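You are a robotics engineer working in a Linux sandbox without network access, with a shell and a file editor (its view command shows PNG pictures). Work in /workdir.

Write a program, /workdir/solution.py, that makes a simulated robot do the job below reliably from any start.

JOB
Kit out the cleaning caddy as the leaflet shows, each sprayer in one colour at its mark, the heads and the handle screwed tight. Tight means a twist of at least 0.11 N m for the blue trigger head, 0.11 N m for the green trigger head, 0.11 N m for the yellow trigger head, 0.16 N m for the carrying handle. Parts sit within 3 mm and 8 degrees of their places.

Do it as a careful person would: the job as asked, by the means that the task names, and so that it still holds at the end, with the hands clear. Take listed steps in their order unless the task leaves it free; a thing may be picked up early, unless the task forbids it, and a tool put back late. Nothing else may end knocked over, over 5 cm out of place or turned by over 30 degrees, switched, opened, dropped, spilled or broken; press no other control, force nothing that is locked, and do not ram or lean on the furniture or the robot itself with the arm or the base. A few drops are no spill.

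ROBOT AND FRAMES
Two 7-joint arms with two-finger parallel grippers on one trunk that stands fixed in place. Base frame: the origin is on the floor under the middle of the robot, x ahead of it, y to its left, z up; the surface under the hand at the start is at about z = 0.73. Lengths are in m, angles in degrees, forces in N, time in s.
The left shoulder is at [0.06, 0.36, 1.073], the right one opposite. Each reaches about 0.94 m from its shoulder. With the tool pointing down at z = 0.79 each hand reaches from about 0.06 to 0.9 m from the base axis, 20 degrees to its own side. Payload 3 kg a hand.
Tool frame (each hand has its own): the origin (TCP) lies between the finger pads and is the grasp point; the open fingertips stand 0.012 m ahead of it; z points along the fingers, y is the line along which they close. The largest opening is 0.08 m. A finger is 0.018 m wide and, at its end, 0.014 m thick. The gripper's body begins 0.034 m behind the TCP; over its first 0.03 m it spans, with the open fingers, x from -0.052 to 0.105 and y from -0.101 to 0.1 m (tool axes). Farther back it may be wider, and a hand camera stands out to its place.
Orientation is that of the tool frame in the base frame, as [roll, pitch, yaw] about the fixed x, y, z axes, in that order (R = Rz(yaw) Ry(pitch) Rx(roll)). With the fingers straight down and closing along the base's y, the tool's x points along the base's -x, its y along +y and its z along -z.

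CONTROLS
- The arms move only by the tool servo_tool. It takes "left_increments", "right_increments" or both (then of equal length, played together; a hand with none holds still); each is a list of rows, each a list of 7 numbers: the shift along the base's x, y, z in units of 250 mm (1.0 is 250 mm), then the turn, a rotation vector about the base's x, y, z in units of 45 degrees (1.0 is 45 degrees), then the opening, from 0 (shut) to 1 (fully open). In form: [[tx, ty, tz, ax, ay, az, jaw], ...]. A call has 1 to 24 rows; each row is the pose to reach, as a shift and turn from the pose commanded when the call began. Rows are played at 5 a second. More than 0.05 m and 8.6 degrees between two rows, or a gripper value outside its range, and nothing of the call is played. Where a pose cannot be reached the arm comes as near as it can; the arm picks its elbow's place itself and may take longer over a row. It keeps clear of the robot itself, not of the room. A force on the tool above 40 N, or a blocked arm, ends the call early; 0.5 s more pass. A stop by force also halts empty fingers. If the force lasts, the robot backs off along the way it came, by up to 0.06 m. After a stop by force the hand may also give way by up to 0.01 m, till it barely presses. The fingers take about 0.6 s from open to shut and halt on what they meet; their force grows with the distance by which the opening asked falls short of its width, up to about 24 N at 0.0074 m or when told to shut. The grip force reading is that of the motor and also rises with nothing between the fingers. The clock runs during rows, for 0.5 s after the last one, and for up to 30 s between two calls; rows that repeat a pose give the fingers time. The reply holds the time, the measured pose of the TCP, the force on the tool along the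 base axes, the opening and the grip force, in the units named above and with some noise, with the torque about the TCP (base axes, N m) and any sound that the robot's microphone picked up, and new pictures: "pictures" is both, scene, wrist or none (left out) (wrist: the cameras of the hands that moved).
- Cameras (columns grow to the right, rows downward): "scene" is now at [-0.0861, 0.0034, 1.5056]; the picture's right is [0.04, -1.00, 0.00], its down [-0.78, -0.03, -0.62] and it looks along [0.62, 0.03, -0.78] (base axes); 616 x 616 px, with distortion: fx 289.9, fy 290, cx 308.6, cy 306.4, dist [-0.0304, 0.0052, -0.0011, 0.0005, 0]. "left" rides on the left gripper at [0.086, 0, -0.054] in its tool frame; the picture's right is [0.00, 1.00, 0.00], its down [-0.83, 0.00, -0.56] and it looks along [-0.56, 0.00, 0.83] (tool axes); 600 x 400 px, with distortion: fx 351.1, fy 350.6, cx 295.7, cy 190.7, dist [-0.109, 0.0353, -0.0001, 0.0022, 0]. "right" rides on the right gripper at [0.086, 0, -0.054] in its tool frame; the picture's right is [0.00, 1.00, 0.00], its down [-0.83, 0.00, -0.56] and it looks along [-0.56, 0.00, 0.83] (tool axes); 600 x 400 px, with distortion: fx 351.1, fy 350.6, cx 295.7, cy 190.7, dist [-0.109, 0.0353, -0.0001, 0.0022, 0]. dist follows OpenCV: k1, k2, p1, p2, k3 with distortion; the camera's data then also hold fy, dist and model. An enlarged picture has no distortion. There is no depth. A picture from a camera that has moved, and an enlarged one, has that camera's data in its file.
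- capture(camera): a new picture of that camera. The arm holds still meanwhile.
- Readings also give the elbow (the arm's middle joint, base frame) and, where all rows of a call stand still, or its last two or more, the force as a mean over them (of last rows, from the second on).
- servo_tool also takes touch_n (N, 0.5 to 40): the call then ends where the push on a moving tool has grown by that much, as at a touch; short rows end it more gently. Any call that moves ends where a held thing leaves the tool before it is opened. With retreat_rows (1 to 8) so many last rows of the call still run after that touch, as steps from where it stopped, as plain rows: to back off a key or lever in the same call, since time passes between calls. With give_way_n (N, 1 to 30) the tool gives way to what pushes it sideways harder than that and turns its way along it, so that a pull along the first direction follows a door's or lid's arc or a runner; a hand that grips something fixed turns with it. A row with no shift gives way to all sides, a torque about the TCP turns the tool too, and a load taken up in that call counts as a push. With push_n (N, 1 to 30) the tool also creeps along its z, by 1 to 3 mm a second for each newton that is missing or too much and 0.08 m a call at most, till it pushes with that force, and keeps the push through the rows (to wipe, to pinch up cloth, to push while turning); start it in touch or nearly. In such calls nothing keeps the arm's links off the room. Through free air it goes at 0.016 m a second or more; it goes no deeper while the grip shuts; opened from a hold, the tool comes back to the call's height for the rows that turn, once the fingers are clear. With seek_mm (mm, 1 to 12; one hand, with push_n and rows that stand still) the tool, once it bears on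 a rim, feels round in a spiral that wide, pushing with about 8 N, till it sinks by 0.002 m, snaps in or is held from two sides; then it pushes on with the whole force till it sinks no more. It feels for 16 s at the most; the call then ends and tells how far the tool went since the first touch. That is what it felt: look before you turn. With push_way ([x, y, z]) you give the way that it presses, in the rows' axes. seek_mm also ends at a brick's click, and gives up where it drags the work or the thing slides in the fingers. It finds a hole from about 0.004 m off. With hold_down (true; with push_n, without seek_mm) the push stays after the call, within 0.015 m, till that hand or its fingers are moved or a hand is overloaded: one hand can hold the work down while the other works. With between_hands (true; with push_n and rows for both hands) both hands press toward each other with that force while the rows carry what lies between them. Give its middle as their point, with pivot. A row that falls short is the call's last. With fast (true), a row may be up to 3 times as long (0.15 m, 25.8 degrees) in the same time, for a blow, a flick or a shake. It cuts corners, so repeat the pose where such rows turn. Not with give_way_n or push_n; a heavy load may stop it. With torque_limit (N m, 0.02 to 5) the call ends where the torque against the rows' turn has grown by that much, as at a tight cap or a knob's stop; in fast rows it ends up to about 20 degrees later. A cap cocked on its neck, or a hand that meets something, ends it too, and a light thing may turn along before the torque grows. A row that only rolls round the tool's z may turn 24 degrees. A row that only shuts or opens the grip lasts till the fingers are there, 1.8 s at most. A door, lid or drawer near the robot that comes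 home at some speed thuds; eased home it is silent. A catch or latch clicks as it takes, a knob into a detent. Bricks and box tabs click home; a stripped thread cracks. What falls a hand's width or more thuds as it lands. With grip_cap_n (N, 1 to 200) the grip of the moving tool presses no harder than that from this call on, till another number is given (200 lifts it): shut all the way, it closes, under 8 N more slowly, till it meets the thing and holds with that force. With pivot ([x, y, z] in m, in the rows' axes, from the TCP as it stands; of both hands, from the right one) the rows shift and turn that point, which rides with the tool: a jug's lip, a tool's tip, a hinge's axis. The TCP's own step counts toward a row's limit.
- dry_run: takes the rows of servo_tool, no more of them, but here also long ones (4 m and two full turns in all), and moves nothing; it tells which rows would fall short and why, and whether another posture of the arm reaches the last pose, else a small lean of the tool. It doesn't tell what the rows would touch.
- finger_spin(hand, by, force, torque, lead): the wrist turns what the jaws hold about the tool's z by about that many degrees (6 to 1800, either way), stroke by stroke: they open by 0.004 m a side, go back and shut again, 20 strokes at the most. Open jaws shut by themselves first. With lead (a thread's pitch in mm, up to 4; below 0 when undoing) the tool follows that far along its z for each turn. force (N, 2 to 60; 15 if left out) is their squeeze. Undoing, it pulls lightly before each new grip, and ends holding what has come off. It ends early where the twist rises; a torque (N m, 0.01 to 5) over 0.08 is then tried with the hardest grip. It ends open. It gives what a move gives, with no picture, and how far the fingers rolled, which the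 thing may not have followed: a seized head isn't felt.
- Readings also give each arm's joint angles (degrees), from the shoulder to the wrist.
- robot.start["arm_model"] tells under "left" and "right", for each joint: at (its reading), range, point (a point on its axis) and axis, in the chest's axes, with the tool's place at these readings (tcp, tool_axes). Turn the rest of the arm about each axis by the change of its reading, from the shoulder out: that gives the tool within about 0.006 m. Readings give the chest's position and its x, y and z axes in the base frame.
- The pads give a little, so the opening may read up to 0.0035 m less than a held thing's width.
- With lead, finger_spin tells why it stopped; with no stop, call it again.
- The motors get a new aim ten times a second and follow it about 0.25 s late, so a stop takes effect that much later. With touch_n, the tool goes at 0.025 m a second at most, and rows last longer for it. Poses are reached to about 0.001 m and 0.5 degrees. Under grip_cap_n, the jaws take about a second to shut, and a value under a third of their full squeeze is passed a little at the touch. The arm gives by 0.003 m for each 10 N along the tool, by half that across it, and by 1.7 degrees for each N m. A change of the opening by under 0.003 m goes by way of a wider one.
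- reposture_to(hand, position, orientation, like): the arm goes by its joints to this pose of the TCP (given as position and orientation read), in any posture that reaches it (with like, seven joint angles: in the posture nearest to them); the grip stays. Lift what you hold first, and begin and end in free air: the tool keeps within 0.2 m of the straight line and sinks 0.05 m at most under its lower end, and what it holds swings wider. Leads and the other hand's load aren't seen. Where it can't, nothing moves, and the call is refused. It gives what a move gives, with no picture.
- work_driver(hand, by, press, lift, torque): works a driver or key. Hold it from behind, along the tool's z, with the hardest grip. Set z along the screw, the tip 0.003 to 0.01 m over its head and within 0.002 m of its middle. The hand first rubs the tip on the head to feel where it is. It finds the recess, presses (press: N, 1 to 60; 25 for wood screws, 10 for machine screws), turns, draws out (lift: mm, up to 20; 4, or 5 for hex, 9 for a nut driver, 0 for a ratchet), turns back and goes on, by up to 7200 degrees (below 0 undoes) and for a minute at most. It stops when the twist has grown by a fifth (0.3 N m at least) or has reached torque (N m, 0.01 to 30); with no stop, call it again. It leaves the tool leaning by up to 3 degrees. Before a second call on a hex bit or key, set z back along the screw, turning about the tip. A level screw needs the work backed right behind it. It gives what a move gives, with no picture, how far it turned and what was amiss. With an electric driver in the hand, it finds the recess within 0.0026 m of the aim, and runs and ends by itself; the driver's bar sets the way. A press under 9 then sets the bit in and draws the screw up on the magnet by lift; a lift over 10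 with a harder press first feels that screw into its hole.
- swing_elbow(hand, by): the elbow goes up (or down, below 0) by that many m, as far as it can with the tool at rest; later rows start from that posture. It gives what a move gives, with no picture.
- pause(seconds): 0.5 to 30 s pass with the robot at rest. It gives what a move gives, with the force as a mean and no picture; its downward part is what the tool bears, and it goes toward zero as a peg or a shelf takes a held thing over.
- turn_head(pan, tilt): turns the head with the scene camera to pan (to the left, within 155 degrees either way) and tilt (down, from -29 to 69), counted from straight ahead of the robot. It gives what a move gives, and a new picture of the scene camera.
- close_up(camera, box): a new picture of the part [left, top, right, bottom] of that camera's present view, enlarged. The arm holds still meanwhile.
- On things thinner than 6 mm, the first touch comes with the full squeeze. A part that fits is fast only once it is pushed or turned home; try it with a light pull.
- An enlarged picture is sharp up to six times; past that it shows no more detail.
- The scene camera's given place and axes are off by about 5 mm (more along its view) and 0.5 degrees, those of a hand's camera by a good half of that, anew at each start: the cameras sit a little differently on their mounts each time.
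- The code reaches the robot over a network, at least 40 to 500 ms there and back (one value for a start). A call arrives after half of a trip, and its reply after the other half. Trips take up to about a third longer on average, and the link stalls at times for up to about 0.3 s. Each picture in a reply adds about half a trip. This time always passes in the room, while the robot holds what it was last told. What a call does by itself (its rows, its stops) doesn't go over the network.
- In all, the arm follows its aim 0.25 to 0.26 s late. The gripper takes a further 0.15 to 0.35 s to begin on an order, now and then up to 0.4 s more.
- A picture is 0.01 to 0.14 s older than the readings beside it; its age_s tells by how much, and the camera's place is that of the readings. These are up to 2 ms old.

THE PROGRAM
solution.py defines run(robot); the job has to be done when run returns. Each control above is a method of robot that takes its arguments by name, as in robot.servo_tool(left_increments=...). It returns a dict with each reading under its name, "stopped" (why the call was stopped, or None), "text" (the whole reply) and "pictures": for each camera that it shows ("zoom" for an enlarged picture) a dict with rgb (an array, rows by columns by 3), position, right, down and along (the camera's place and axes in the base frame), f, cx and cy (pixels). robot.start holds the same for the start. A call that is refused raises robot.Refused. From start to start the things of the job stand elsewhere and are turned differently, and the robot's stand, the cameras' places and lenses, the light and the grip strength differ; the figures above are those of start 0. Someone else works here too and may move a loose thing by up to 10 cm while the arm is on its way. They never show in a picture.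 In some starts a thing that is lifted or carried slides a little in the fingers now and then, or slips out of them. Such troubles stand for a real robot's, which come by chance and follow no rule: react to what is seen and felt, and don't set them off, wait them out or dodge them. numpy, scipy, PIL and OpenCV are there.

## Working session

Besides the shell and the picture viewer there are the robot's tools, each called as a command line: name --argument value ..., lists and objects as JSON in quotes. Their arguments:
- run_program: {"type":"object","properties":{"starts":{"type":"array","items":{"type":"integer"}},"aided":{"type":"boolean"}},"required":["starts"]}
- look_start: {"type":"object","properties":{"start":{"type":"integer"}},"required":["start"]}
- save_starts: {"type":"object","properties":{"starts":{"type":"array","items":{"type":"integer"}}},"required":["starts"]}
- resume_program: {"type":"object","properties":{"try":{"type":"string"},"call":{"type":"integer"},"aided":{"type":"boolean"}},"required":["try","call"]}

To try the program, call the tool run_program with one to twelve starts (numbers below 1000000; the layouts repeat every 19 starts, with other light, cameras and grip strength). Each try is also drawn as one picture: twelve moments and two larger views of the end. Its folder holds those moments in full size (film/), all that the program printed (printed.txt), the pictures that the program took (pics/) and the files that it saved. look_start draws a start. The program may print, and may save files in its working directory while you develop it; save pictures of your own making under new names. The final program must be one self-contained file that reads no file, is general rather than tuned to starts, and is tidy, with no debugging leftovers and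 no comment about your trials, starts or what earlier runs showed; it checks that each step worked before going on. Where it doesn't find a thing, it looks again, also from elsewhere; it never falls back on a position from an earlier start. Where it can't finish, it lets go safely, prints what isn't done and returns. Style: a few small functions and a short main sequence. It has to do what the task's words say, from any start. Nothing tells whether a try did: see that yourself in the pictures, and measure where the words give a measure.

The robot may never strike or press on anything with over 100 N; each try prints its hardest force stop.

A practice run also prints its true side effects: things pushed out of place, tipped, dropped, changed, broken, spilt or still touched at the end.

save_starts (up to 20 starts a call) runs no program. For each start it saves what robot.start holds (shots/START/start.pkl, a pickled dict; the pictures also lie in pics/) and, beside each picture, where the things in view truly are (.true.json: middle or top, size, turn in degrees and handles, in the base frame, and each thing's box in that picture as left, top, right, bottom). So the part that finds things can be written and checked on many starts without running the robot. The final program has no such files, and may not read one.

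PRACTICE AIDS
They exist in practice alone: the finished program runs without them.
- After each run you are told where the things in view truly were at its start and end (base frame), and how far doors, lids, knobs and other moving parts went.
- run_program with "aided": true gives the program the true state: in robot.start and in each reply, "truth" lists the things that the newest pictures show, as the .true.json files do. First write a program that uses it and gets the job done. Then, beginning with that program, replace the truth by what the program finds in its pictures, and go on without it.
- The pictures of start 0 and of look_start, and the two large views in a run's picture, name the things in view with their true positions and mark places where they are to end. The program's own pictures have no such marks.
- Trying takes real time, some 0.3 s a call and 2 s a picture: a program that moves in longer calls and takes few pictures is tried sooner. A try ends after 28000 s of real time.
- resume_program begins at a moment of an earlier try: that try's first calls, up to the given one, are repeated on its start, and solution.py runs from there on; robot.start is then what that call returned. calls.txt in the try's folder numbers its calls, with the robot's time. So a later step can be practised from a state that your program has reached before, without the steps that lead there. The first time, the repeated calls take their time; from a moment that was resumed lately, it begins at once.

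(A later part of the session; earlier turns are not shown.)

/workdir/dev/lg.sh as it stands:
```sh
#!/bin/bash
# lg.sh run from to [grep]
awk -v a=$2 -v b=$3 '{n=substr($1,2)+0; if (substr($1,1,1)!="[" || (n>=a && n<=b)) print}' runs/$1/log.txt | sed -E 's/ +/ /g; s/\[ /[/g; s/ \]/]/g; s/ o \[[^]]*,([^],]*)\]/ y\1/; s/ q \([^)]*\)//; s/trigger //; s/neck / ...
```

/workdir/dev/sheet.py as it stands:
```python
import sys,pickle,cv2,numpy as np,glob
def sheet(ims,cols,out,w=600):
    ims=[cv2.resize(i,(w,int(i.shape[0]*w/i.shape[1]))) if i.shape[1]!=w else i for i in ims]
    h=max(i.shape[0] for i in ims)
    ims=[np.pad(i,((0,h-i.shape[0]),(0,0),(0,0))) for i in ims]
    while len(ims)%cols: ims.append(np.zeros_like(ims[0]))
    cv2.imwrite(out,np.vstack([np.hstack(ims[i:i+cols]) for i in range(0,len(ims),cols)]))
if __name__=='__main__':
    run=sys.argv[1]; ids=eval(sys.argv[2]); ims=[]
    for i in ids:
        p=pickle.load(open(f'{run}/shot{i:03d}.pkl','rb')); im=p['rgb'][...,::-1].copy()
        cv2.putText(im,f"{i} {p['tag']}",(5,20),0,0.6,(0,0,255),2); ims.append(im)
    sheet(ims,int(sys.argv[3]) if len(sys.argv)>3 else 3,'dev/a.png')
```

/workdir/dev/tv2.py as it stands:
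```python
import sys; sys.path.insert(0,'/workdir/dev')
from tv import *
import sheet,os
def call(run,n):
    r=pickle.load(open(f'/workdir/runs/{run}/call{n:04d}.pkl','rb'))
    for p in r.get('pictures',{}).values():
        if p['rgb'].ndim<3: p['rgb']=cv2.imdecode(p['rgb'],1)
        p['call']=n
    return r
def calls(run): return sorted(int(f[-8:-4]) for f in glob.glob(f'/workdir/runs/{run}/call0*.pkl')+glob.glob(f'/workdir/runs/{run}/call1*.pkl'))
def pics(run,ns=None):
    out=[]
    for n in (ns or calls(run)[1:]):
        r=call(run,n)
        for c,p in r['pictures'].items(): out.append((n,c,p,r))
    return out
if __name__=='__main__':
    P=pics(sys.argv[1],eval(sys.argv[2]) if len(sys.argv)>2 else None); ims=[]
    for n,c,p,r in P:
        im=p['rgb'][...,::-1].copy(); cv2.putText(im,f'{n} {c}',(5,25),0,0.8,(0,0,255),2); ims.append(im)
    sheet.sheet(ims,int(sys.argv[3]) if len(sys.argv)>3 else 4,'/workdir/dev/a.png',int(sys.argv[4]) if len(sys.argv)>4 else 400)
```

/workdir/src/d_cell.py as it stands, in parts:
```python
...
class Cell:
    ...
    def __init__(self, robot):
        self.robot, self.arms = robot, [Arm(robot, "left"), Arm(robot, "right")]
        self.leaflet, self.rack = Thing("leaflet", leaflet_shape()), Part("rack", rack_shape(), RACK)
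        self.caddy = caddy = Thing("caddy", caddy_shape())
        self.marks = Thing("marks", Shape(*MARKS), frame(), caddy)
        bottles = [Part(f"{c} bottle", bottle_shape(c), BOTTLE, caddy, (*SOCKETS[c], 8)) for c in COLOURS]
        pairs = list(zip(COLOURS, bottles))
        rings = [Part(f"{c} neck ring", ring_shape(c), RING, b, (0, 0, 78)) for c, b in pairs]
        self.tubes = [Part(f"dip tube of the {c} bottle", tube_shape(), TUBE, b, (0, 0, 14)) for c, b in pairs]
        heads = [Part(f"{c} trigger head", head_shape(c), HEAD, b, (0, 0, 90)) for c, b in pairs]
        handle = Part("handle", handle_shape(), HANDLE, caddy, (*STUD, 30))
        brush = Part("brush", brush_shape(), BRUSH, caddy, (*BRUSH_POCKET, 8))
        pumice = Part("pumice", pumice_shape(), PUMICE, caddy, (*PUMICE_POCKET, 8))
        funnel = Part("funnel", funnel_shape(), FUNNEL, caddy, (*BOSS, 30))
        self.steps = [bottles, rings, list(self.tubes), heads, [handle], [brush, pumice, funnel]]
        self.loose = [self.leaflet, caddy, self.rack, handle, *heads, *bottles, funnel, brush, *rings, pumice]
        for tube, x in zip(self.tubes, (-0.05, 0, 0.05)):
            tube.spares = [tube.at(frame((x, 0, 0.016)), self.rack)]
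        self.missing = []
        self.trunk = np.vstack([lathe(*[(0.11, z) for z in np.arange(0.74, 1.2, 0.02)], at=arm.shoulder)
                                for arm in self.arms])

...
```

```bash
cd /workdir; cat dev/o1.txt; for s in 310 311 312 313; do echo == $s; W=150 bash dev/lg.sh 026_start$s 0 9999 "HARNESS|SETBACK|identified|cpu|Trace|plan .*tube"; done
```

```text
40 9s han~94@0.37,-0.14 VIA-han:r18 VIA-han:r9/24>-70 han:r0
41 1s han~94@0.59,-0.27 VIA-han:r10/-24>70 han:r2/12 (han:l0)
42 21s han~94@0.46,-0.02C PUSH-han:l1/24[2] VIA-han:r22/-12 VIA-han:r9/34>-60 han:r2/24 (han:l0)
43 0s han~94@0.65,-0.22 VIA-han:r13/44>-50 han:r0
44 11s han~94@0.48,-0.27 VIA-han:r21/-12 VIA-han:r9/34>-60 han:r1/12 (han:l0)
45 1s han~94@0.43,-0.06C VIA-han:l10/44>-50 han:r2
46 4s han~94@0.59,-0.08 VIA-han:r17/0>4s-60 VIA-han:r10/-24>70 han:r1
47 0s han~94@0.62,-0.31 VIA-han:r9/24>-70 han:r1
48 8s han~94@0.82,-0.24 VIA-han:r16/-12 VIA-han:r9/34>-60 han:l1
49 1s han~94@0.56,-0.19 VIA-han:l14/24>-70 han:l4/34 (han:l0)
50 1s han~94@0.68,-0.17 VIA-han:r13/34>-60 han:l2
51 1s han~94@0.44,-0.29 VIA-han:r9/-24>70 han:r3/24 (han:r0)
52 30s han~94@0.59,-0.21C PUSH-han:r1/24[6] VIA-han:l20/-12 VIA-han:r9/34>-60 han:r3/24 (han:r0)
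53 3s han~94@0.62,-0.23 VIA-bru:l2 VIA-han:r11/24>-70 han:r2/24 (han:l0)
54 10s han~94@0.53,-0.13C VIA-han:l18 VIA-han:r9/34>-60 han:r1
55 1s han~94@0.54,-0.13C VIA-han:r10/34>-60 han:r1
40 5s bru~90@0.32,-0.11 VIA-bru:l7/34>-46 bru:r2/-12
41 4s bru~90@0.60,0.08 VIA-bru:l8/24>-46 bru:l2/-12
42 14s bru~90@0.54,-0.06 VIA-bru:l15/24s20 VIA-bru:l8/44>-46 bru:l3/-12
43 14s bru~90@0.46,-0.12 VIA-bru:r10/-12s-20 VIA-bru:r7/24>-46 bru:r5/24
44 5s bru~90@0.56,-0.35 VIA-bru:r7/34>-46 bru:r2/-12
45 4s bru~90@0.52,-0.18 VIA-bru:r7/-12>68 bru:r3/-24
46 30s bru~90@0.38,-0.00C VIA-bru:r20/24 VIA-bru:r7/24>-46 bru:r2/-12
47 3s bru~90@0.41,-0.38 VIA-bru:r6/44>-46 bru:r2/-12
48 2s bru~90@0.58,-0.22 VIA-bru:r7/-12>68 bru:r3/-24
49 5s bru~90@0.51,-0.28 VIA-bru:r8/-12>58 bru:r3/-24
50 5s bru~90@0.64,-0.42 VIA-bru:r7/34>-46 bru:r8
51 4s bru~90@0.35,-0.33 VIA-bru:r6/34>-46 bru:r2
52 3s bru~90@0.49,-0.37 VIA-bru:r8/-12>68 bru:r4/-12
53 56s bru~0@0.43,-0.04C FAIL there is n
54 1s bru~0@0.71,-0.25 bru:r2/-12
55 27s bru~90@0.50,-0.16C VIA-bru:r15/-12 VIA-bru:r7/24>-46 bru:r3/-12
40 1s gr~0@0.34,0.27 gr:l2/12
41 0s gr~0@0.44,0.41 gr:l1
42 1s br~0@0.58,0.29 br:l2
43 1s gr~0@0.60,0.15 gr:l1
44 3s yr~0@0.53,0.09 yr:l16/44
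45 1s yr~0@0.43,0.27 yr:l1
46 2s gr~0@0.47,0.38 gr:l5/-12
47 1s br~0@0.37,0.19 br:r1
48 0s br~0@0.56,0.33 br:l1
49 1s br~0@0.37,0.05 br:l1
50 1s yr~0@0.51,0.20 yr:l1
51 3s gr~0@0.42,0.02C gr:l4/-12
52 1s yr~0@0.36,0.10 yr:r1
53 2s yr~0@0.65,0.09 yr:l7/-12
54 3s br~0@0.56,0.12 br:r9/-24
55 1s yr~0@0.33,0.24 yr:r2
40 3s pum~0@0.36,-0.12 VIA-rac:l0 pum:r7/44
41 1s pum~0@0.53,-0.30 pum:r6/34
42 11s pum~0@0.54,-0.21 VIA-pum:r7 pum:l6/-34
43 1s pum~0@0.37,-0.25 pum:l8/-34
44 9s pum~0@0.62,-0.41 VIA-pum:r7 pum:l7/34
45 90s pum~90@0.58,0.04 VIA-pum:r15/12 VIA-pum:l7/-24>52 pum:l6/34
46 27s pum~0@0.40,0.20C VIA-pum:r9/-12 pum:r7/34
47 0s pum~0@0.61,-0.40 pum:r7/-34
48 1s pum~0@0.71,-0.36 pum:r8/-34
49 0s pum~0@0.56,-0.42 pum:r6/34
50 7s pum~90@0.63,-0.36 VIA-pum:r8/44>-39 pum:r9/-34
51 1s pum~0@0.53,-0.20C pum:r10/44
52 83s pum~90@0.70,-0.25 VIA-pum:r12 VIA-pum:r7/44>-39 pum:r10/55
53 6s pum~90@0.55,-0.28 VIA-pum:r7/34>-42 pum:r7/34
54 4s pum~0@0.52,-0.21 VIA-pum:r6/-12s-40 pum:l7/34
55 62s pum~90@0.59,-0.21 VIA-pum:r13 VIA-pum:r6/44>-39 pum:r6/34
== 310
[42 140] plan blue tube left 0.07 0.01 [0.55 0.16 0.85 -87.8 0.] [0.38 -0.06 0.86 -80.4 0.] 0.00 0.00 blue bottle
[45 148] HARNESS blue tube 4 13 [0.55 0.16 0.98 -87.65 0.]
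[47 152] SETBACK test drop
[53 172] identified blue tube 0.84 [568.01 150.15 749.64] 10.67 None
[53 172] plan blue tube left 0.55 0.01 [0.55 0.16 0.85 -153. 0.] [0.38 -0.06 0.86 -160.13 -7.59] 10.67 0.00 blue bottle
[62 197] plan green tube left 0.15 0.01 [0.56 0.21 0.85 -147.65 0.] [0.48 -0.07 0.86 -140.24 0.] 0.00 0.00 green bottle
[65 206] HARNESS green tube 3 14 [0.56 0.21 0.95 -147.99 0.]
[67 211] SETBACK test drop
[74 235] identified green tube 0.86 [560.87 206.9 746.3] 0.52 rack
[74 235] plan green tube left 0.21 0.01 [0.56 0.21 0.85 -139.47 0.] [0.48 -0.07 0.86 -140.24 0.15] 0.52 0.00 green bottle
[82 258] plan yellow tube left 0.07 0.01 [0.57 0.26 0.85 -133.06 0.] [0.58 -0.07 0.86 -125.66 0.] 0.00 0.00 yellow bottle
[85 267] HARNESS yellow tube 5 15 [0.57 0.25 0.98 -133.06 0.]
[87 271] SETBACK test drop
[94 294] identified yellow tube 0.84 [572.21 254.89 746.27] 0.43 rack
[94 294] plan yellow tube left 0.06 0.01 [0.57 0.25 0.85 -178.37 0.] [0.58 -0.07 0.86 -185.67 0.29] 0.43 0.00 yellow bottle
[103 325] cpu 36.33
== 311
[46 148] plan blue tube left 0.04 0.01 [0.53 0.31 0.85 -92.61 0.] [0.29 0.03 0.86 -88.27 0.] 0.00 0.00 blue bottle
[49 156] HARNESS blue tube 3 15 [0.53 0.31 0.95 -92.77 0.]
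[51 159] SETBACK test drop
[57 179] identified blue tube 0.85 [524.96 306.24 746.8] 0.45 rack
[57 179] plan blue tube left 0.26 0.01 [0.53 0.31 0.85 -125.27 0.] [0.29 0.03 0.86 -118.27 0.05] 0.45 0.00 blue bottle
[65 203] plan green tube left 0.04 0.01 [0.53 0.36 0.85 -122.86 0.] [0.39 0.04 0.86 -118.19 0.] 0.00 0.00 green bottle
[68 211] HARNESS green tube 6 15 [0.51 0.32 0.98 -122.38 0.01]
[70 215] SETBACK test drop
[82 259] identified green tube 0.83 [426.68 61.44 770.64] 107.67 None
[82 259] plan green tube left 14.22 0.02 [0.46 0.14 0.75 71.19 34.] [0.39 0.04 0.84 -89.22 -73.67] 107.67 0.00 green bottle
[88 287] SETBACK the caddy is gone from its place
[102 334] identified green tube 0.85 [728.77 440.7 733.72] 84.48 None
[102 334] plan green tube left 15.66 0.02 [0.82 0.45 0.74 -172.99 0.] [0.36 0.2 0.74 -172.99 0.] 84.48 84.48 None
[116 393] identified green tube 0.86 [273.66 187.99 734.42] 84.72 None
[116 393] plan green tube left 8.73 0.01 [0.38 0.2 0.75 6.8 12.] [0.39 0.04 0.86 -86.76 -72.72] 84.72 0.00 green bottle
[122 418] SETBACK the caddy is gone from its place
[136 465] identified green tube 0.83 [719.6 377.77 733.35] 84.05 None
[136 465] plan green tube left 9.19 0.01 [0.72 0.48 0.75 -90.13 -12.] [0.39 0.04 0.86 93.77 72.05] 84.05 0.00 green bottle
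[146 501] plan yellow tube left 0.24 0.01 [0.53 0.41 0.85 87.1 0.] [0.49 0.04 0.86 45.5 0.] 0.00 0.00 yellow bottle
[149 510] HARNESS yellow tube 4 16 [0.53 0.41 0.98 87.15 0.]
[151 514] SETBACK test drop
[157 529] identified yellow tube 0.87 [530.82 405.27 746.47] 0.19 rack
[157 529] plan yellow tube left 0.05 0.01 [0.53 0.41 0.85 -158.56 0.] [0.49 0.04 0.86 -164.5 0.01] 0.19 0.00 yellow bottle
[166 555] cpu 71.98
== 312
[42 138] plan blue tube left 0.10 0.01 [0.54 0.32 0.85 -40.59 0.] [0.49 0.18 0.86 -34.77 0.] 0.00 0.00 blue bottle
[45 147] HARNESS blue tube 4 10 [0.54 0.32 0.98 -40.52 0.]
[47 150] SETBACK test drop
[53 169] identified blue tube 0.87 [543.42 323.09 746.2] 0.14 rack
[53 169] plan blue tube left 0.29 0.01 [0.54 0.32 0.85 -119.86 0.] [0.49 0.18 0.86 -124.77 -0.13] 0.14 0.00 blue bottle
[61 194] plan green tube left 0.08 0.01 [0.54 0.37 0.85 -115.77 0.] [0.48 0.09 0.86 -109.87 0.] 0.00 0.00 green bottle
[64 202] HARNESS green tube 6 17 [0.54 0.37 1. -115.96 0.]
[66 207] SETBACK test drop
[73 230] identified green tube 0.89 [539.59 373.19 746.41] 0.23 rack
[73 230] plan green tube left 0.23 0.01 [0.54 0.37 0.85 -125.37 0.] [0.48 0.09 0.86 -124.87 0.07] 0.23 0.00 green bottle
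[81 254] plan yellow tube left 0.15 0.01 [0.54 0.42 0.85 -145.95 0.] [0.47 -0.01 0.86 -155.95 0.] 0.00 0.00 yellow bottle
[84 263] HARNESS yellow tube 13 21 [0.5 0.17 1. -151.76 0.27]
[86 269] SETBACK test drop
[98 311] identified yellow tube 0.85 [624.48 -38.99 732.95] 83.67 None
[105 340] plan yellow tube left 17.96 0.01 [0.58 -0.04 0.75 -175.91 12.] [0.7 0.36 0.74 62.4 11.78] 83.67 83.67 None
[118 402] identified yellow tube 0.86 [680.53 315.71 733.68] 84.11 None
[118 402] plan yellow tube left 7.38 0.01 [0.73 0.41 0.75 -116.46 -12.] [0.47 -0.01 0.86 -114.63 72.11] 84.11 0.00 yellow bottle
[129 441] cpu 61.35
== 313
[44 137] plan blue tube left 0.08 0.01 [0.64 0.31 0.85 -15.29 0.] [0.6 0.1 0.86 -12.39 0.] 0.00 0.00 blue bottle
[47 145] HARNESS blue tube 3 12 [0.64 0.31 0.95 -15.38 0.]
[49 149] SETBACK test drop
[55 167] identified blue tube 0.83 [637.31 310.24 746.45] 0.61 rack
[55 167] plan blue tube left 0.37 0.01 [0.64 0.31 0.85 -98.34 0.] [0.6 0.1 0.86 -102.39 -0.52] 0.61 0.00 blue bottle
[63 190] plan green tube left 0.07 0.01 [0.61 0.35 0.85 -105.39 0.] [0.6 0. 0.86 -101.93 0.] 0.00 0.00 green bottle
[66 197] HARNESS green tube 3 18 [0.61 0.35 0.95 -105.3 0.]
[68 201] SETBACK test drop
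[75 223] identified green tube 0.87 [613.64 354.65 746.39] 0.42 rack
[75 223] plan green tube left 0.32 0.01 [0.61 0.35 0.85 -99.81 0.] [0.6 0. 0.86 -101.93 -0.42] 0.42 0.00 green bottle
[83 248] plan yellow tube left 0.03 0.01 [0.59 0.4 0.85 -105.36 0.] [0.61 -0.1 0.86 -103.02 0.] 0.00 0.00 yellow bottle
[86 256] HARNESS yellow tube 9 22 [0.59 0.28 1. -104.85 0.]
[88 261] SETBACK test drop
[95 282] identified yellow tube 0.88 [595.1 303.91 733.09] 84.11 None
[95 282] plan yellow tube right 17.20 0.01 [0.63 0.2 0.75 107.6 -12.] [0.61 -0.1 0.86 167.76 72.11] 84.11 0.00 yellow bottle
[102 308] SETBACK the yellow tube has slid too far in the fingers
[114 357] SETBACK the arm fell short
[175 590] cpu 64.83
```

```bash
cd /workdir; grep -E "^\[(9[5-9]|10[0-9]|11[0-6]) " runs/026_start313/log.txt | grep -v "shows\|ADVANCE" | sed -E 's/ +/ /g; s/dip tube of the//' | awk '!/^\[95.*fit/' | cut -c1-210; echo; grep -E "^\[(8[5-9]|12[0-3]|13[0-6]|14[0-6]) " runs/026_start311/log.txt | grep -v "ADVANCE" | sed -E 's/ +/ /g; s/dip tube of the//' | awk '!/^\[136.*fit/' | cut -c1-170; python dev/tv2.py 026_start313 "[99,100,101,102]" 4 390; cp dev/a.png dev/a1.png; python dev/tv2.py 026_start311 "[87,88,122,142,143,146]" 4 390;  python -c "
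import cv2,numpy as np
cv2.imwrite('dev/a.png',np.vstack([cv2.imread(f'dev/a{i}.png') for i in (1,'')]))"
```

```text
[95 282] L 21 p [0.6964,0.1713,0.9685] o [-179.9,0.1,0.6] F [-0.2,0.4,0.4] Tz -0.01 w 79.8 q (18 25 -2 98 1 56 -163) 
[95 282] identified  yellow bottle 0.88 [595.1 303.91 733.09] 84.11 None
[95 282] plan  yellow bottle right 17.20 0.01 [ 0.63 0.2 0.75 107.6 -12. ] [ 0.61 -0.1 0.86 167.76 72.11] 84.11 0.00 yellow bottle
[96 289] L 16 p [0.4789,0.5217,1.1008] o [-179.9,0.1,120.0] F [0.0,-1.0,-0.1] Tz -0.04 w 79.8 q (1 -19 -20 133 -7 65 -75) 
[97 294] R 24 p [0.6296,0.1985,0.7874] o [-179.9,12.1,-72.2] F [0.4,0.0,0.1] Tz -0.03 w 26.4 q (57 71 -29 53 45 59 -83) 
[98 295] R 1 p [0.6296,0.1986,0.7877] o [-179.9,12.1,-72.2] F [0.3,0.1,-0.5] Tz 0.00 w 26.4 q (57 71 -29 53 45 59 -83) 
[98 295] fit  yellow bottle 1 q 0.90 d [-0.3 0.8 0. ] ERR [ 0.3 -0. 0.4] yaw 0.0 tilt 84.1/84 
[99 298] R 12 {'touch_n': 6} p [0.626,0.2053,0.7455] o [-179.9,12.1,-72.2] F [0.0,0.5,0.6] Tz 0.03 w 26.4 q (55 77 -27 46 44 58 -81) 
[99 298] fit  yellow bottle 1 q 0.40 d [-0.1 -4.1 0. ] ERR [ 4.4 -3.1 0.4] yaw 0.0 tilt 84.1/84 
[99 298] fit  yellow bottle 1 q 0.90 d [ 0.7 -1.8 0. ] ERR [1.1 1.1 0.4] yaw 0.0 tilt 84.1/84 
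[100 300] R 2 p [0.6259,0.2054,0.7457] o [-179.9,12.1,-72.2] F [-0.1,0.6,1.2] Tz -0.02 w 10.9 q (55 77 -27 46 44 58 -81) 
[101 306] R 24 p [0.5771,-0.0887,0.9803] o [179.9,-46.4,-12.2] F [0.0,0.2,0.0] Tz 0.03 w 10.8 q (110 36 -80 139 -12 2 -113) 
[102 308] R 7 p [0.578,-0.0885,0.9634] o [-179.6,-71.8,-12.6] F [-1.0,-0.2,-0.6] Tz -0.01 w 10.8 q (115 74 -79 143 0 -13 -94) 
[102 308] fit  yellow bottle 1 q 0.62 d [0.2 0.1 0. ] ERR [-2.5 1.4 -0.1] yaw 0.0 tilt 0.2/2 
[102 308] fit  yellow bottle 1 q 0.69 d [-1.4 0.3 1.2] ERR [-3.5 1.6 1.1] yaw 0.0 tilt 0.6/2 
[102 308] fit  yellow bottle 1 q 0.85 d [-1.1 0.1 -1.1] ERR [-6.5 2. 10.8] yaw 0.0 tilt 0.5/2 
[102 308] fit caddy 1 q 0.92 d [-0.6 1.4 0. ] ERR [-0. 0.8 0. ] yaw -0.5 tilt 0.0/0 
[102 308] fit yellow bottle 1 q 1.00 d [ 0. -0.1 0. ] ERR [0.3 0.8 0.1] yaw -0.1 tilt 0.0/0 
[102 308] SETBACK the  yellow bottle has slid too far in the fingers
[103 313] R 23 p [0.4792,-0.5179,1.0984] o [179.9,0.1,-120.0] F [-0.2,-0.4,0.4] Tz -0.01 w 10.8 q (115 24 -140 133 16 66 -94) 
[104 319] R 23 p [0.3664,-0.1195,0.8799] o [-179.7,-72.1,-120.4] F [-0.1,0.3,-0.4] Tz 0.00 w 10.8 q (101 62 -61 107 15 108 -45) 
[104 319] fit  yellow bottle 1 q 0.41 d [ 0.3 -0.8 0.1] ERR [ 2.2 4.1 13.3] yaw 0.0 tilt 1.1/2 
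[104 319] fit  yellow bottle 1 q 0.49 d [-0.9 -2.3 1.2] ERR [ 1.7 3.5 14.5] yaw 0.0 tilt 0.2/2 
[104 319] fit  yellow bottle 1 q 0.47 d [-3.7 -2.1 -0.5] ERR [-0.3 7.7 -2. ] yaw 0.0 tilt 11.7/2 
[104 319] fit  yellow bottle 1 q 0.58 d [0.4 1.1 0.8] ERR [ 1.3 11.7 -2.6] yaw 0.0 tilt 17.7/2 
[104 319] fit  yellow bottle 1 q 0.48 d [-1.3 -4.5 -1.5] ERR [ 4.5 7.6 12.7] yaw 0.0 tilt 6.8/2 
[104 319] fit  yellow bottle 1 q 0.59 d [-1. 0.5 -1.1] ERR [ 1.2 11.5 -1.7] yaw 0.0 tilt 17.2/2 
[104 319] fit  yellow bottle 1 q 0.61 d [-0.1 0.4 0.2] ERR [ 1.3 12.4 -2.3] yaw 0.0 tilt 18.7/2 
[104 319] fit  yellow bottle 1 q 0.60 d [0.7 2.3 2.3] ERR [-0.6 0.5 15.9] yaw 0.0 tilt 5.4/2 
[104 319] fit  yellow bottle 1 q 0.33 d [ 0. -0.1 -1.8] ERR [-2.7 2.5 -6.3] yaw 0.0 tilt 4.2/2 
[104 319] fit  yellow bottle 1 q 0.65 d [-0.6 -1.7 0.5] ERR [-4.7 -2. 5.5] yaw 0.0 tilt 6.7/2 
[104 319] fit  yellow bottle 1 q 0.60 d [ 0.8 0.5 -1.6] ERR [ 8.3 15.1 13.5] yaw 0.0 tilt 18.0/2 
[104 319] fit  yellow bottle 1 q 0.58 d [0.7 0.5 0.1] ERR [ 4.5 13.6 3.6] yaw 0.0 tilt 18.7/2 
[104 319] fit  yellow bottle 1 q 0.56 d [-0.9 -0.9 -0.9] ERR [ 5.3 11.2 -1.8] yaw 0.0 tilt 18.9/2 
[104 319] fit  yellow bottle 1 q 0.61 d [-1.4 0.9 -1.6] ERR [-4.4 -5.1 12.9] yaw 0.0 tilt 15.1/2 
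[104 319] fit  yellow bottle 1 q 0.74 d [ 1.9 -1.2 -0.8] ERR [-2.8 -2.6 -2.1] yaw 0.0 tilt 8.3/2 
[104 319] fit  yellow bottle 1 q 0.80 d [-0.4 0.5 -1. ] ERR [ -6.5 -9.5 -20.3] yaw 0.0 tilt 10.3/2 
[105 325] R 24 {'touch_n': 3} p [0.3258,-0.1936,0.869] o [180.0,-63.8,-120.2] F [-0.5,0.1,-0.1] Tz -0.01 w 10.8 q (112 55 -67 130 18 92 -46) 
[106 328] R 10 {'touch_n': 3} p [0.3208,-0.2021,0.8379] o [180.0,-63.7,-120.2] F [-0.4,-0.8,0.2] Tz 0.00 w 10.8 q (110 57 -64 131 21 88 -45) 10 (right hand): the force on the tool changed by as much as was 
[107 329] R 2 p [0.3207,-0.2011,0.8381] o [180.0,-63.7,-120.2] F [0.6,-0.8,0.0] Tz -0.01 w 24.4 q (110 57 -64 131 21 88 -45) 
[108 332] R 6 p [0.3401,-0.1695,0.8604] o [-179.9,-63.8,-120.2] F [0.2,-0.9,0.3] Tz 0.01 w 24.4 q (108 56 -65 124 19 94 -45) (heard: thud, thud)
[108 332] fit  yellow bottle 1 q 0.08 d [ 0.1 -0. 0. ] ERR [-284.9 -204. -22. ] yaw 0.0 tilt 0.0/0 
[108 332] fit  yellow bottle 1 q 0.15 d [0.8 0.6 0. ] ERR [-291.9 -203.1 -22. ] yaw 0.0 tilt 0.0/0 
[108 332] fit  yellow bottle 1 q 0.11 d [-0.9 -3. -0. ] ERR [-300.3 -220.2 -22. ] yaw 0.0 tilt 0.0/0 
[108 332] search  yellow bottle 1 (0.14 0.05 0.04 0.04 -0.06)
[109 336] R 19 p [0.4785,-0.5188,1.0993] o [179.9,-0.3,-120.0] F [0.2,1.5,0.1] Tz 0.01 w 24.4 q (111 25 -136 133 18 67 -96) 
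[110 341] L 21 p [0.2651,-0.212,0.9021] o [-179.8,0.0,-165.3] F [0.0,0.2,-0.4] Tz 0.04 w 79.8 q (36 27 35 113 -21 45 99) 
[111 344] L 10 p [0.3362,-0.2169,0.9114] o [-179.9,-28.2,134.6] F [-1.1,-0.7,0.4] Tz -0.03 w 79.8 q (32 52 43 74 -21 91 30) 
[112 347] L 10 p [0.334,-0.1464,0.9036] o [180.0,-0.1,74.9] F [-0.1,-0.4,0.1] Tz 0.00 w 79.8 q (4 34 60 119 -40 49 -17) 
[113 351] L 17 p [0.358,-0.2369,0.9035] o [179.8,-0.1,-45.1] F [0.2,0.6,0.6] Tz 0.03 w 79.8 q (11 58 68 95 -58 68 -130) 
[113 351] fit  yellow bottle 4 q 0.14 d [ 1.3 0.7 -0.4] ERR [-306.8 -278.1 -28.9] yaw 0.0 tilt 80.3/0 
[113 351] fit  yellow bottle 4 q 0.13 d [ 0.6 0.9 -2.8] ERR [-367.5 -284.4 -62.4] yaw 0.0 tilt 75.7/0 
[113 351] fit  yellow bottle 4 q 0.14 d [-0.3 0.3 -1.2] ERR [-309.9 -277.5 -33. ] yaw 0.0 tilt 90.8/0 
[113 351] fit  yellow bottle 4 q 0.18 d [-0.4 0.3 2. ] ERR [-357.4 -266.6 -45.1] yaw 0.0 tilt 64.8/0 
[113 351] fit  yellow bottle 4 q 0.16 d [-1.4 0.3 -0.7] ERR [-355.7 -273.5 -45.1] yaw 0.0 tilt 58.3/0 
[113 351] fit  yellow bottle 4 q 0.15 d [ 0.2 0.1 -0.2] ERR [-361.5 -275.3 -56.2] yaw 0.0 tilt 63.6/0 
[113 351] fit  yellow bottle 4 q 0.15 d [0.3 0.4 0.1] ERR [-315.4 -276.9 -29.6] yaw 0.0 tilt 62.7/0 
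[113 351] fit  yellow bottle 4 q 0.15 d [-1.2 1.3 2. ] ERR [-309.6 -274.3 -32.4] yaw 0.0 tilt 104.3/0 
[114 357] L 24 p [0.3163,-0.2441,1.1907] o [-179.7,-0.1,-1.8] F [-0.5,-0.8,-0.7] Tz -0.01 w 79.8 q (18 38 75 73 -37 94 -95) 
[114 357] SETBACK the arm fell short
[116 368] L 24 p [0.2732,-0.2151,0.9366] o [179.6,0.0,173.3] F [-0.2,-0.5,0.6] Tz 0.02 w 79.8 q (30 26 42 111 -23 51 78) 

[85 275] L 12 {'touch_n': 6} p [0.455,0.145,0.7467] o [-179.9,-34.2,-108.8] F [0.4,0.0,-0.1] Tz -0.01 w 40.8 q (37 29 -15 135 77 42 24) 
[85 275] fit  green bottle 1 q 0.86 d [ 0.3 -0.3 0. ] ERR [1.1 0.4 1. ] yaw 0.0 tilt 107.7/107 
[86 277] L 2 p [0.455,0.145,0.7467] o [-179.9,-34.2,-108.8] F [-0.8,0.6,-0.1] Tz -0.02 w 22.0 q (37 29 -15 135 77 42 24) 
[87 282] L 24 p [0.4264,0.123,0.9648] o [179.8,5.7,157.5] F [1.3,0.2,0.1] Tz 0.00 w 22.0 q (47 -12 -15 151 -7 35 16) 
[88 287] L 20 p [0.391,0.0695,0.9463] o [-179.7,73.3,91.0] F [-0.3,0.2,-0.5] Tz -0.02 w 22.0 q (107 -75 -98 164 11 -2 -105) 
[88 287] fit  green bottle 1 q 0.80 d [ 0.9 -2.7 0.2] ERR [0.6 1. 0.2] yaw 0.0 tilt 1.8/1 
[88 287] fit  green bottle 1 q 0.84 d [ 1. -4.4 1.5] ERR [ 0.7 -0.5 1.6] yaw 0.0 tilt 2.0/1 
[88 287] fit caddy 1 q 0.00 d [0. 0. 0.] ERR [ 0.4 -0.4 0. ] yaw -0.2 tilt 0.0/0 
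[88 287] fit caddy 1 q 0.00 d [0. 0. 0.] ERR [ 0.4 -0.4 0. ] yaw -0.2 tilt 0.0/0 
[88 287] fit caddy 1 q 0.00 d [0. 0. 0.] ERR [ 0.4 -0.4 0. ] yaw -0.2 tilt 0.0/0 
[88 287] shows caddy 0.00
[88 287] search caddy 1 (0.00 0.00 0.00 0.00 0.00)
[88 287] SETBACK the caddy is gone from its place
[89 292] L 21 p [0.4784,0.522,1.0986] o [-179.9,0.3,119.9] F [0.2,-1.1,-0.8] Tz -0.01 w 22.0 q (31 -27 -47 133 -21 67 -63) 
[120 409] L 2 p [0.377,0.2012,0.7455] o [-179.9,-12.1,-173.4] F [-0.1,-0.6,-0.4] Tz -0.02 w 10.8 q (20 20 5 153 16 16 16) 
[121 414] L 24 p [0.3861,0.0953,1.1578] o [180.0,24.0,113.4] F [-0.1,-0.6,-1.7] Tz 0.08 w 10.8 q (45 -37 -8 147 8 48 -33) 
[122 418] L 17 p [0.3897,0.0682,0.9599] o [-179.6,72.6,93.5] F [-0.6,0.5,-0.5] Tz -0.04 w 10.8 q (108 -74 -88 163 43 -5 -126) 
[122 418] fit  green bottle 1 q 0.90 d [-1. 0.3 0. ] ERR [0.2 1.1 0.9] yaw 0.0 tilt 0.7/1 
[122 418] fit  green bottle 1 q 0.90 d [-1.1 0.2 0.3] ERR [0.2 0.8 1.2] yaw 0.0 tilt 0.8/1 
[122 418] fit caddy 1 q 0.00 d [0. 0. 0.] ERR [-0.4 -0.3 0. ] yaw -0.3 tilt 0.0/0 
[122 418] fit caddy 1 q 0.00 d [0. 0. 0.] ERR [-0.4 -0.3 0. ] yaw -0.3 tilt 0.0/0 
[122 418] fit caddy 1 q 0.00 d [0. 0. 0.] ERR [-0.4 -0.3 0. ] yaw -0.3 tilt 0.0/0 
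[122 418] shows caddy 0.00
[122 418] search caddy 1 (0.00 0.00 0.00 0.00 0.00)
[122 418] SETBACK the caddy is gone from its place
[123 424] L 20 p [0.4772,0.5195,1.098] o [180.0,0.1,120.0] F [0.1,-0.3,0.7] Tz 0.01 w 10.8 q (19 -23 -37 134 -15 65 -68) 
[130 447] L 2 p [0.7197,0.4008,0.8342] o [-179.4,72.9,121.1] F [-0.2,0.5,0.4] Tz -0.02 w 24.5 q (-25 44 9 103 86 64 -145) 
[131 448] L 6 p [0.6981,0.435,0.8511] o [-179.5,72.9,121.1] F [-0.4,-0.3,0.3] Tz 0.01 w 24.5 q (-28 40 7 107 84 67 -145) 
[131 448] fit  green bottle 1 q 0.15 d [-8.1 4.8 0. ] ERR [ -8.1 -24.2 43. ] yaw 0.0 tilt 0.0/84 
[131 448] fit  green bottle 1 q 0.28 d [-0.9 1.4 0. ] ERR [-18. -37.3 43. ] yaw 0.0 tilt 0.0/84 
[131 448] fit  green bottle 1 q 0.23 d [ 1.5 -1.7 -0. ] ERR [ -8.7 -51.9 43. ] yaw 0.0 tilt 0.0/84 
[131 448] shows  green bottle 1
[131 448] search  green bottle 1 (0.14 0.14 0.14 0.10 0.09)
[132 454] L 24 p [0.7113,0.3688,0.894] o [-179.9,8.6,-132.2] F [0.0,0.3,-0.5] Tz 0.04 w 79.9 q (44 39 -47 107 32 42 28) 
[133 456] L 6 p [0.7147,0.3465,0.9037] o [-179.9,-0.1,-96.5] F [-0.5,0.3,-0.5] Tz 0.02 w 79.9 q (44 42 -51 100 39 56 61) 
[134 459] L 10 p [0.7418,0.4105,0.9104] o [-180.0,-27.7,-156.6] F [0.1,0.2,0.1] Tz 0.01 w 79.9 q (9 59 -31 52 31 101 6) 
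[135 461] L 10 p [0.6765,0.4333,0.9032] o [179.9,-0.2,143.4] F [1.1,0.1,0.3] Tz -0.01 w 79.9 q (24 28 -33 110 21 47 -57) 
[136 465] L 17 p [0.7698,0.4222,0.9027] o [-179.6,0.2,23.4] F [0.4,0.2,0.5] Tz -0.01 w 79.9 q (2 39 -8 85 6 55 -165) 
[136 465] identified  green bottle 0.83 [719.6 377.77 733.35] 84.05 None
[136 465] shows rack 0.52
[136 465] shows rack 0.00
[136 465] shows rack 0.13
[136 465] shows rack 0.60
[136 465] plan  green bottle left 9.19 0.01 [ 0.72 0.48 0.75 -90.13 -12. ] [ 0.39 0.04 0.86 93.77 72.05] 84.05 0.00 green bottle
[140 483] L 24 p [0.5804,0.3058,1.1591] o [179.8,-7.4,167.7] F [-0.3,-0.2,0.2] Tz 0.01 w 10.8 q (20 -2 -13 106 -1 82 -5) 
[141 488] L 24 p [0.3893,0.0683,1.1198] o [179.9,-72.2,-86.2] F [0.3,0.6,0.7] Tz 0.01 w 10.8 q (43 -32 -15 156 87 47 58) 
[142 490] L 5 p [0.3892,0.0663,0.9645] o [-180.0,-72.0,-86.3] F [0.1,0.1,0.4] Tz 0.01 w 10.8 q (44 -7 -20 157 105 58 28) 
[142 490] fit  green bottle 1 q 0.75 d [ 0.7 0.4 -0. ] ERR [-0.4 0.8 -0.6] yaw 0.0 tilt 0.4/0 
[142 490] fit  green bottle 1 q 0.66 d [ 0.8 0. -2.2] ERR [-0.3 0.2 -2.8] yaw 0.0 tilt 0.4/0 
[142 490] fit  green bottle 1 q 0.45 d [-2.9 0.5 2.2] ERR [-6.1 3.2 -9.6] yaw 0.0 tilt 13.2/0 
[142 490] fit  green bottle 1 q 0.45 d [ 3.2 -2.1 -0.5] ERR [ -0.5 4.6 -19.8] yaw 0.0 tilt 19.6/0 
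[142 490] fit caddy 1 q 0.90 d [0.4 1.2 0. ] ERR [-0.1 0.9 0. ] yaw -0.3 tilt 0.0/0 
[142 490] fit green bottle 1 q 0.95 d [-0.4 -0.7 0. ] ERR [0.4 0.6 0.1] yaw -0.3 tilt 0.0/0 
[143 492] L 7 {'touch_n': 5} p [0.3913,0.0374,0.9523] o [-180.0,-72.1,-86.3] F [0.7,0.5,-0.3] Tz -0.01 w 10.8 q (46 -2 -17 154 110 58 26) 
[143 492] fit  green bottle 1 q 0.74 d [-0.2 -0. -0. ] ERR [-0.4 0.8 0.2] yaw 0.0 tilt 0.4/0 
[143 492] fit  green bottle 1 q 0.82 d [-0.2 -0.3 -1.7] ERR [-0.4 0.4 -1.5] yaw 0.0 tilt 0.2/0 
[143 492] fit caddy 1 q 0.94 d [0.1 0.1 0. ] ERR [0.1 1. 0. ] yaw -0.3 tilt 0.0/0 
[143 492] fit green bottle 1 q 0.87 d [-0.2 0.2 0. ] ERR [0.2 0.9 0.1] yaw -0.2 tilt 0.0/0 
[144 498] L 22 {'touch_n': 4} p [0.3908,0.0388,0.8569] o [179.9,-72.0,-86.2] F [0.1,0.2,1.0] Tz -0.01 w 10.8 q (46 16 -19 151 117 70 15) 22 (left hand): the force on the 
[144 498] miss  green bottle [-0.03 -0.01 -2.28]
[144 498] miss  green bottle [-0.03 -0.01 -2.28]
[144 498] miss  green bottle [-0.03 -0.01 -2.28]
[145 499] L 2 p [0.3908,0.0388,0.8569] o [179.9,-72.0,-86.2] F [-0.4,-0.1,-0.5] Tz 0.02 w 24.6 q (46 16 -19 151 117 69 15) 
[146 501] L 6 p [0.3887,0.0781,0.8732] o [-180.0,-72.0,-86.2] F [0.0,-0.3,-0.4] Tz -0.01 w 24.6 q (43 11 -22 155 110 70 15) 
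[146 501] fit caddy 1 q 0.89 d [0. 0.2 0. ] ERR [0.1 1.2 0. ] yaw -0.3 tilt 0.0/0 
[146 501] fit  green bottle 1 q 0.66 d [-0. 0.1 -0.5] ERR [-0. 1.2 -0.1] yaw 0.0 tilt 0.3/0 
[146 501] settled  green bottle 0.66 [-0.04 0.14 -0.47] 0.28 -0.39
[146 501] fit  green bottle 1 q 0.74 d [-0.4 0.2 -0. ] ERR [-0.1 1.2 0.4] yaw 0.0 tilt 0.0/0 
[146 501] plan  yellow bottle left 0.24 0.01 [ 0.53 0.41 0.85 87.1 0. ] [ 0.49 0.04 0.86 45.5 0. ] 0.00 0.00 yellow bottle
```

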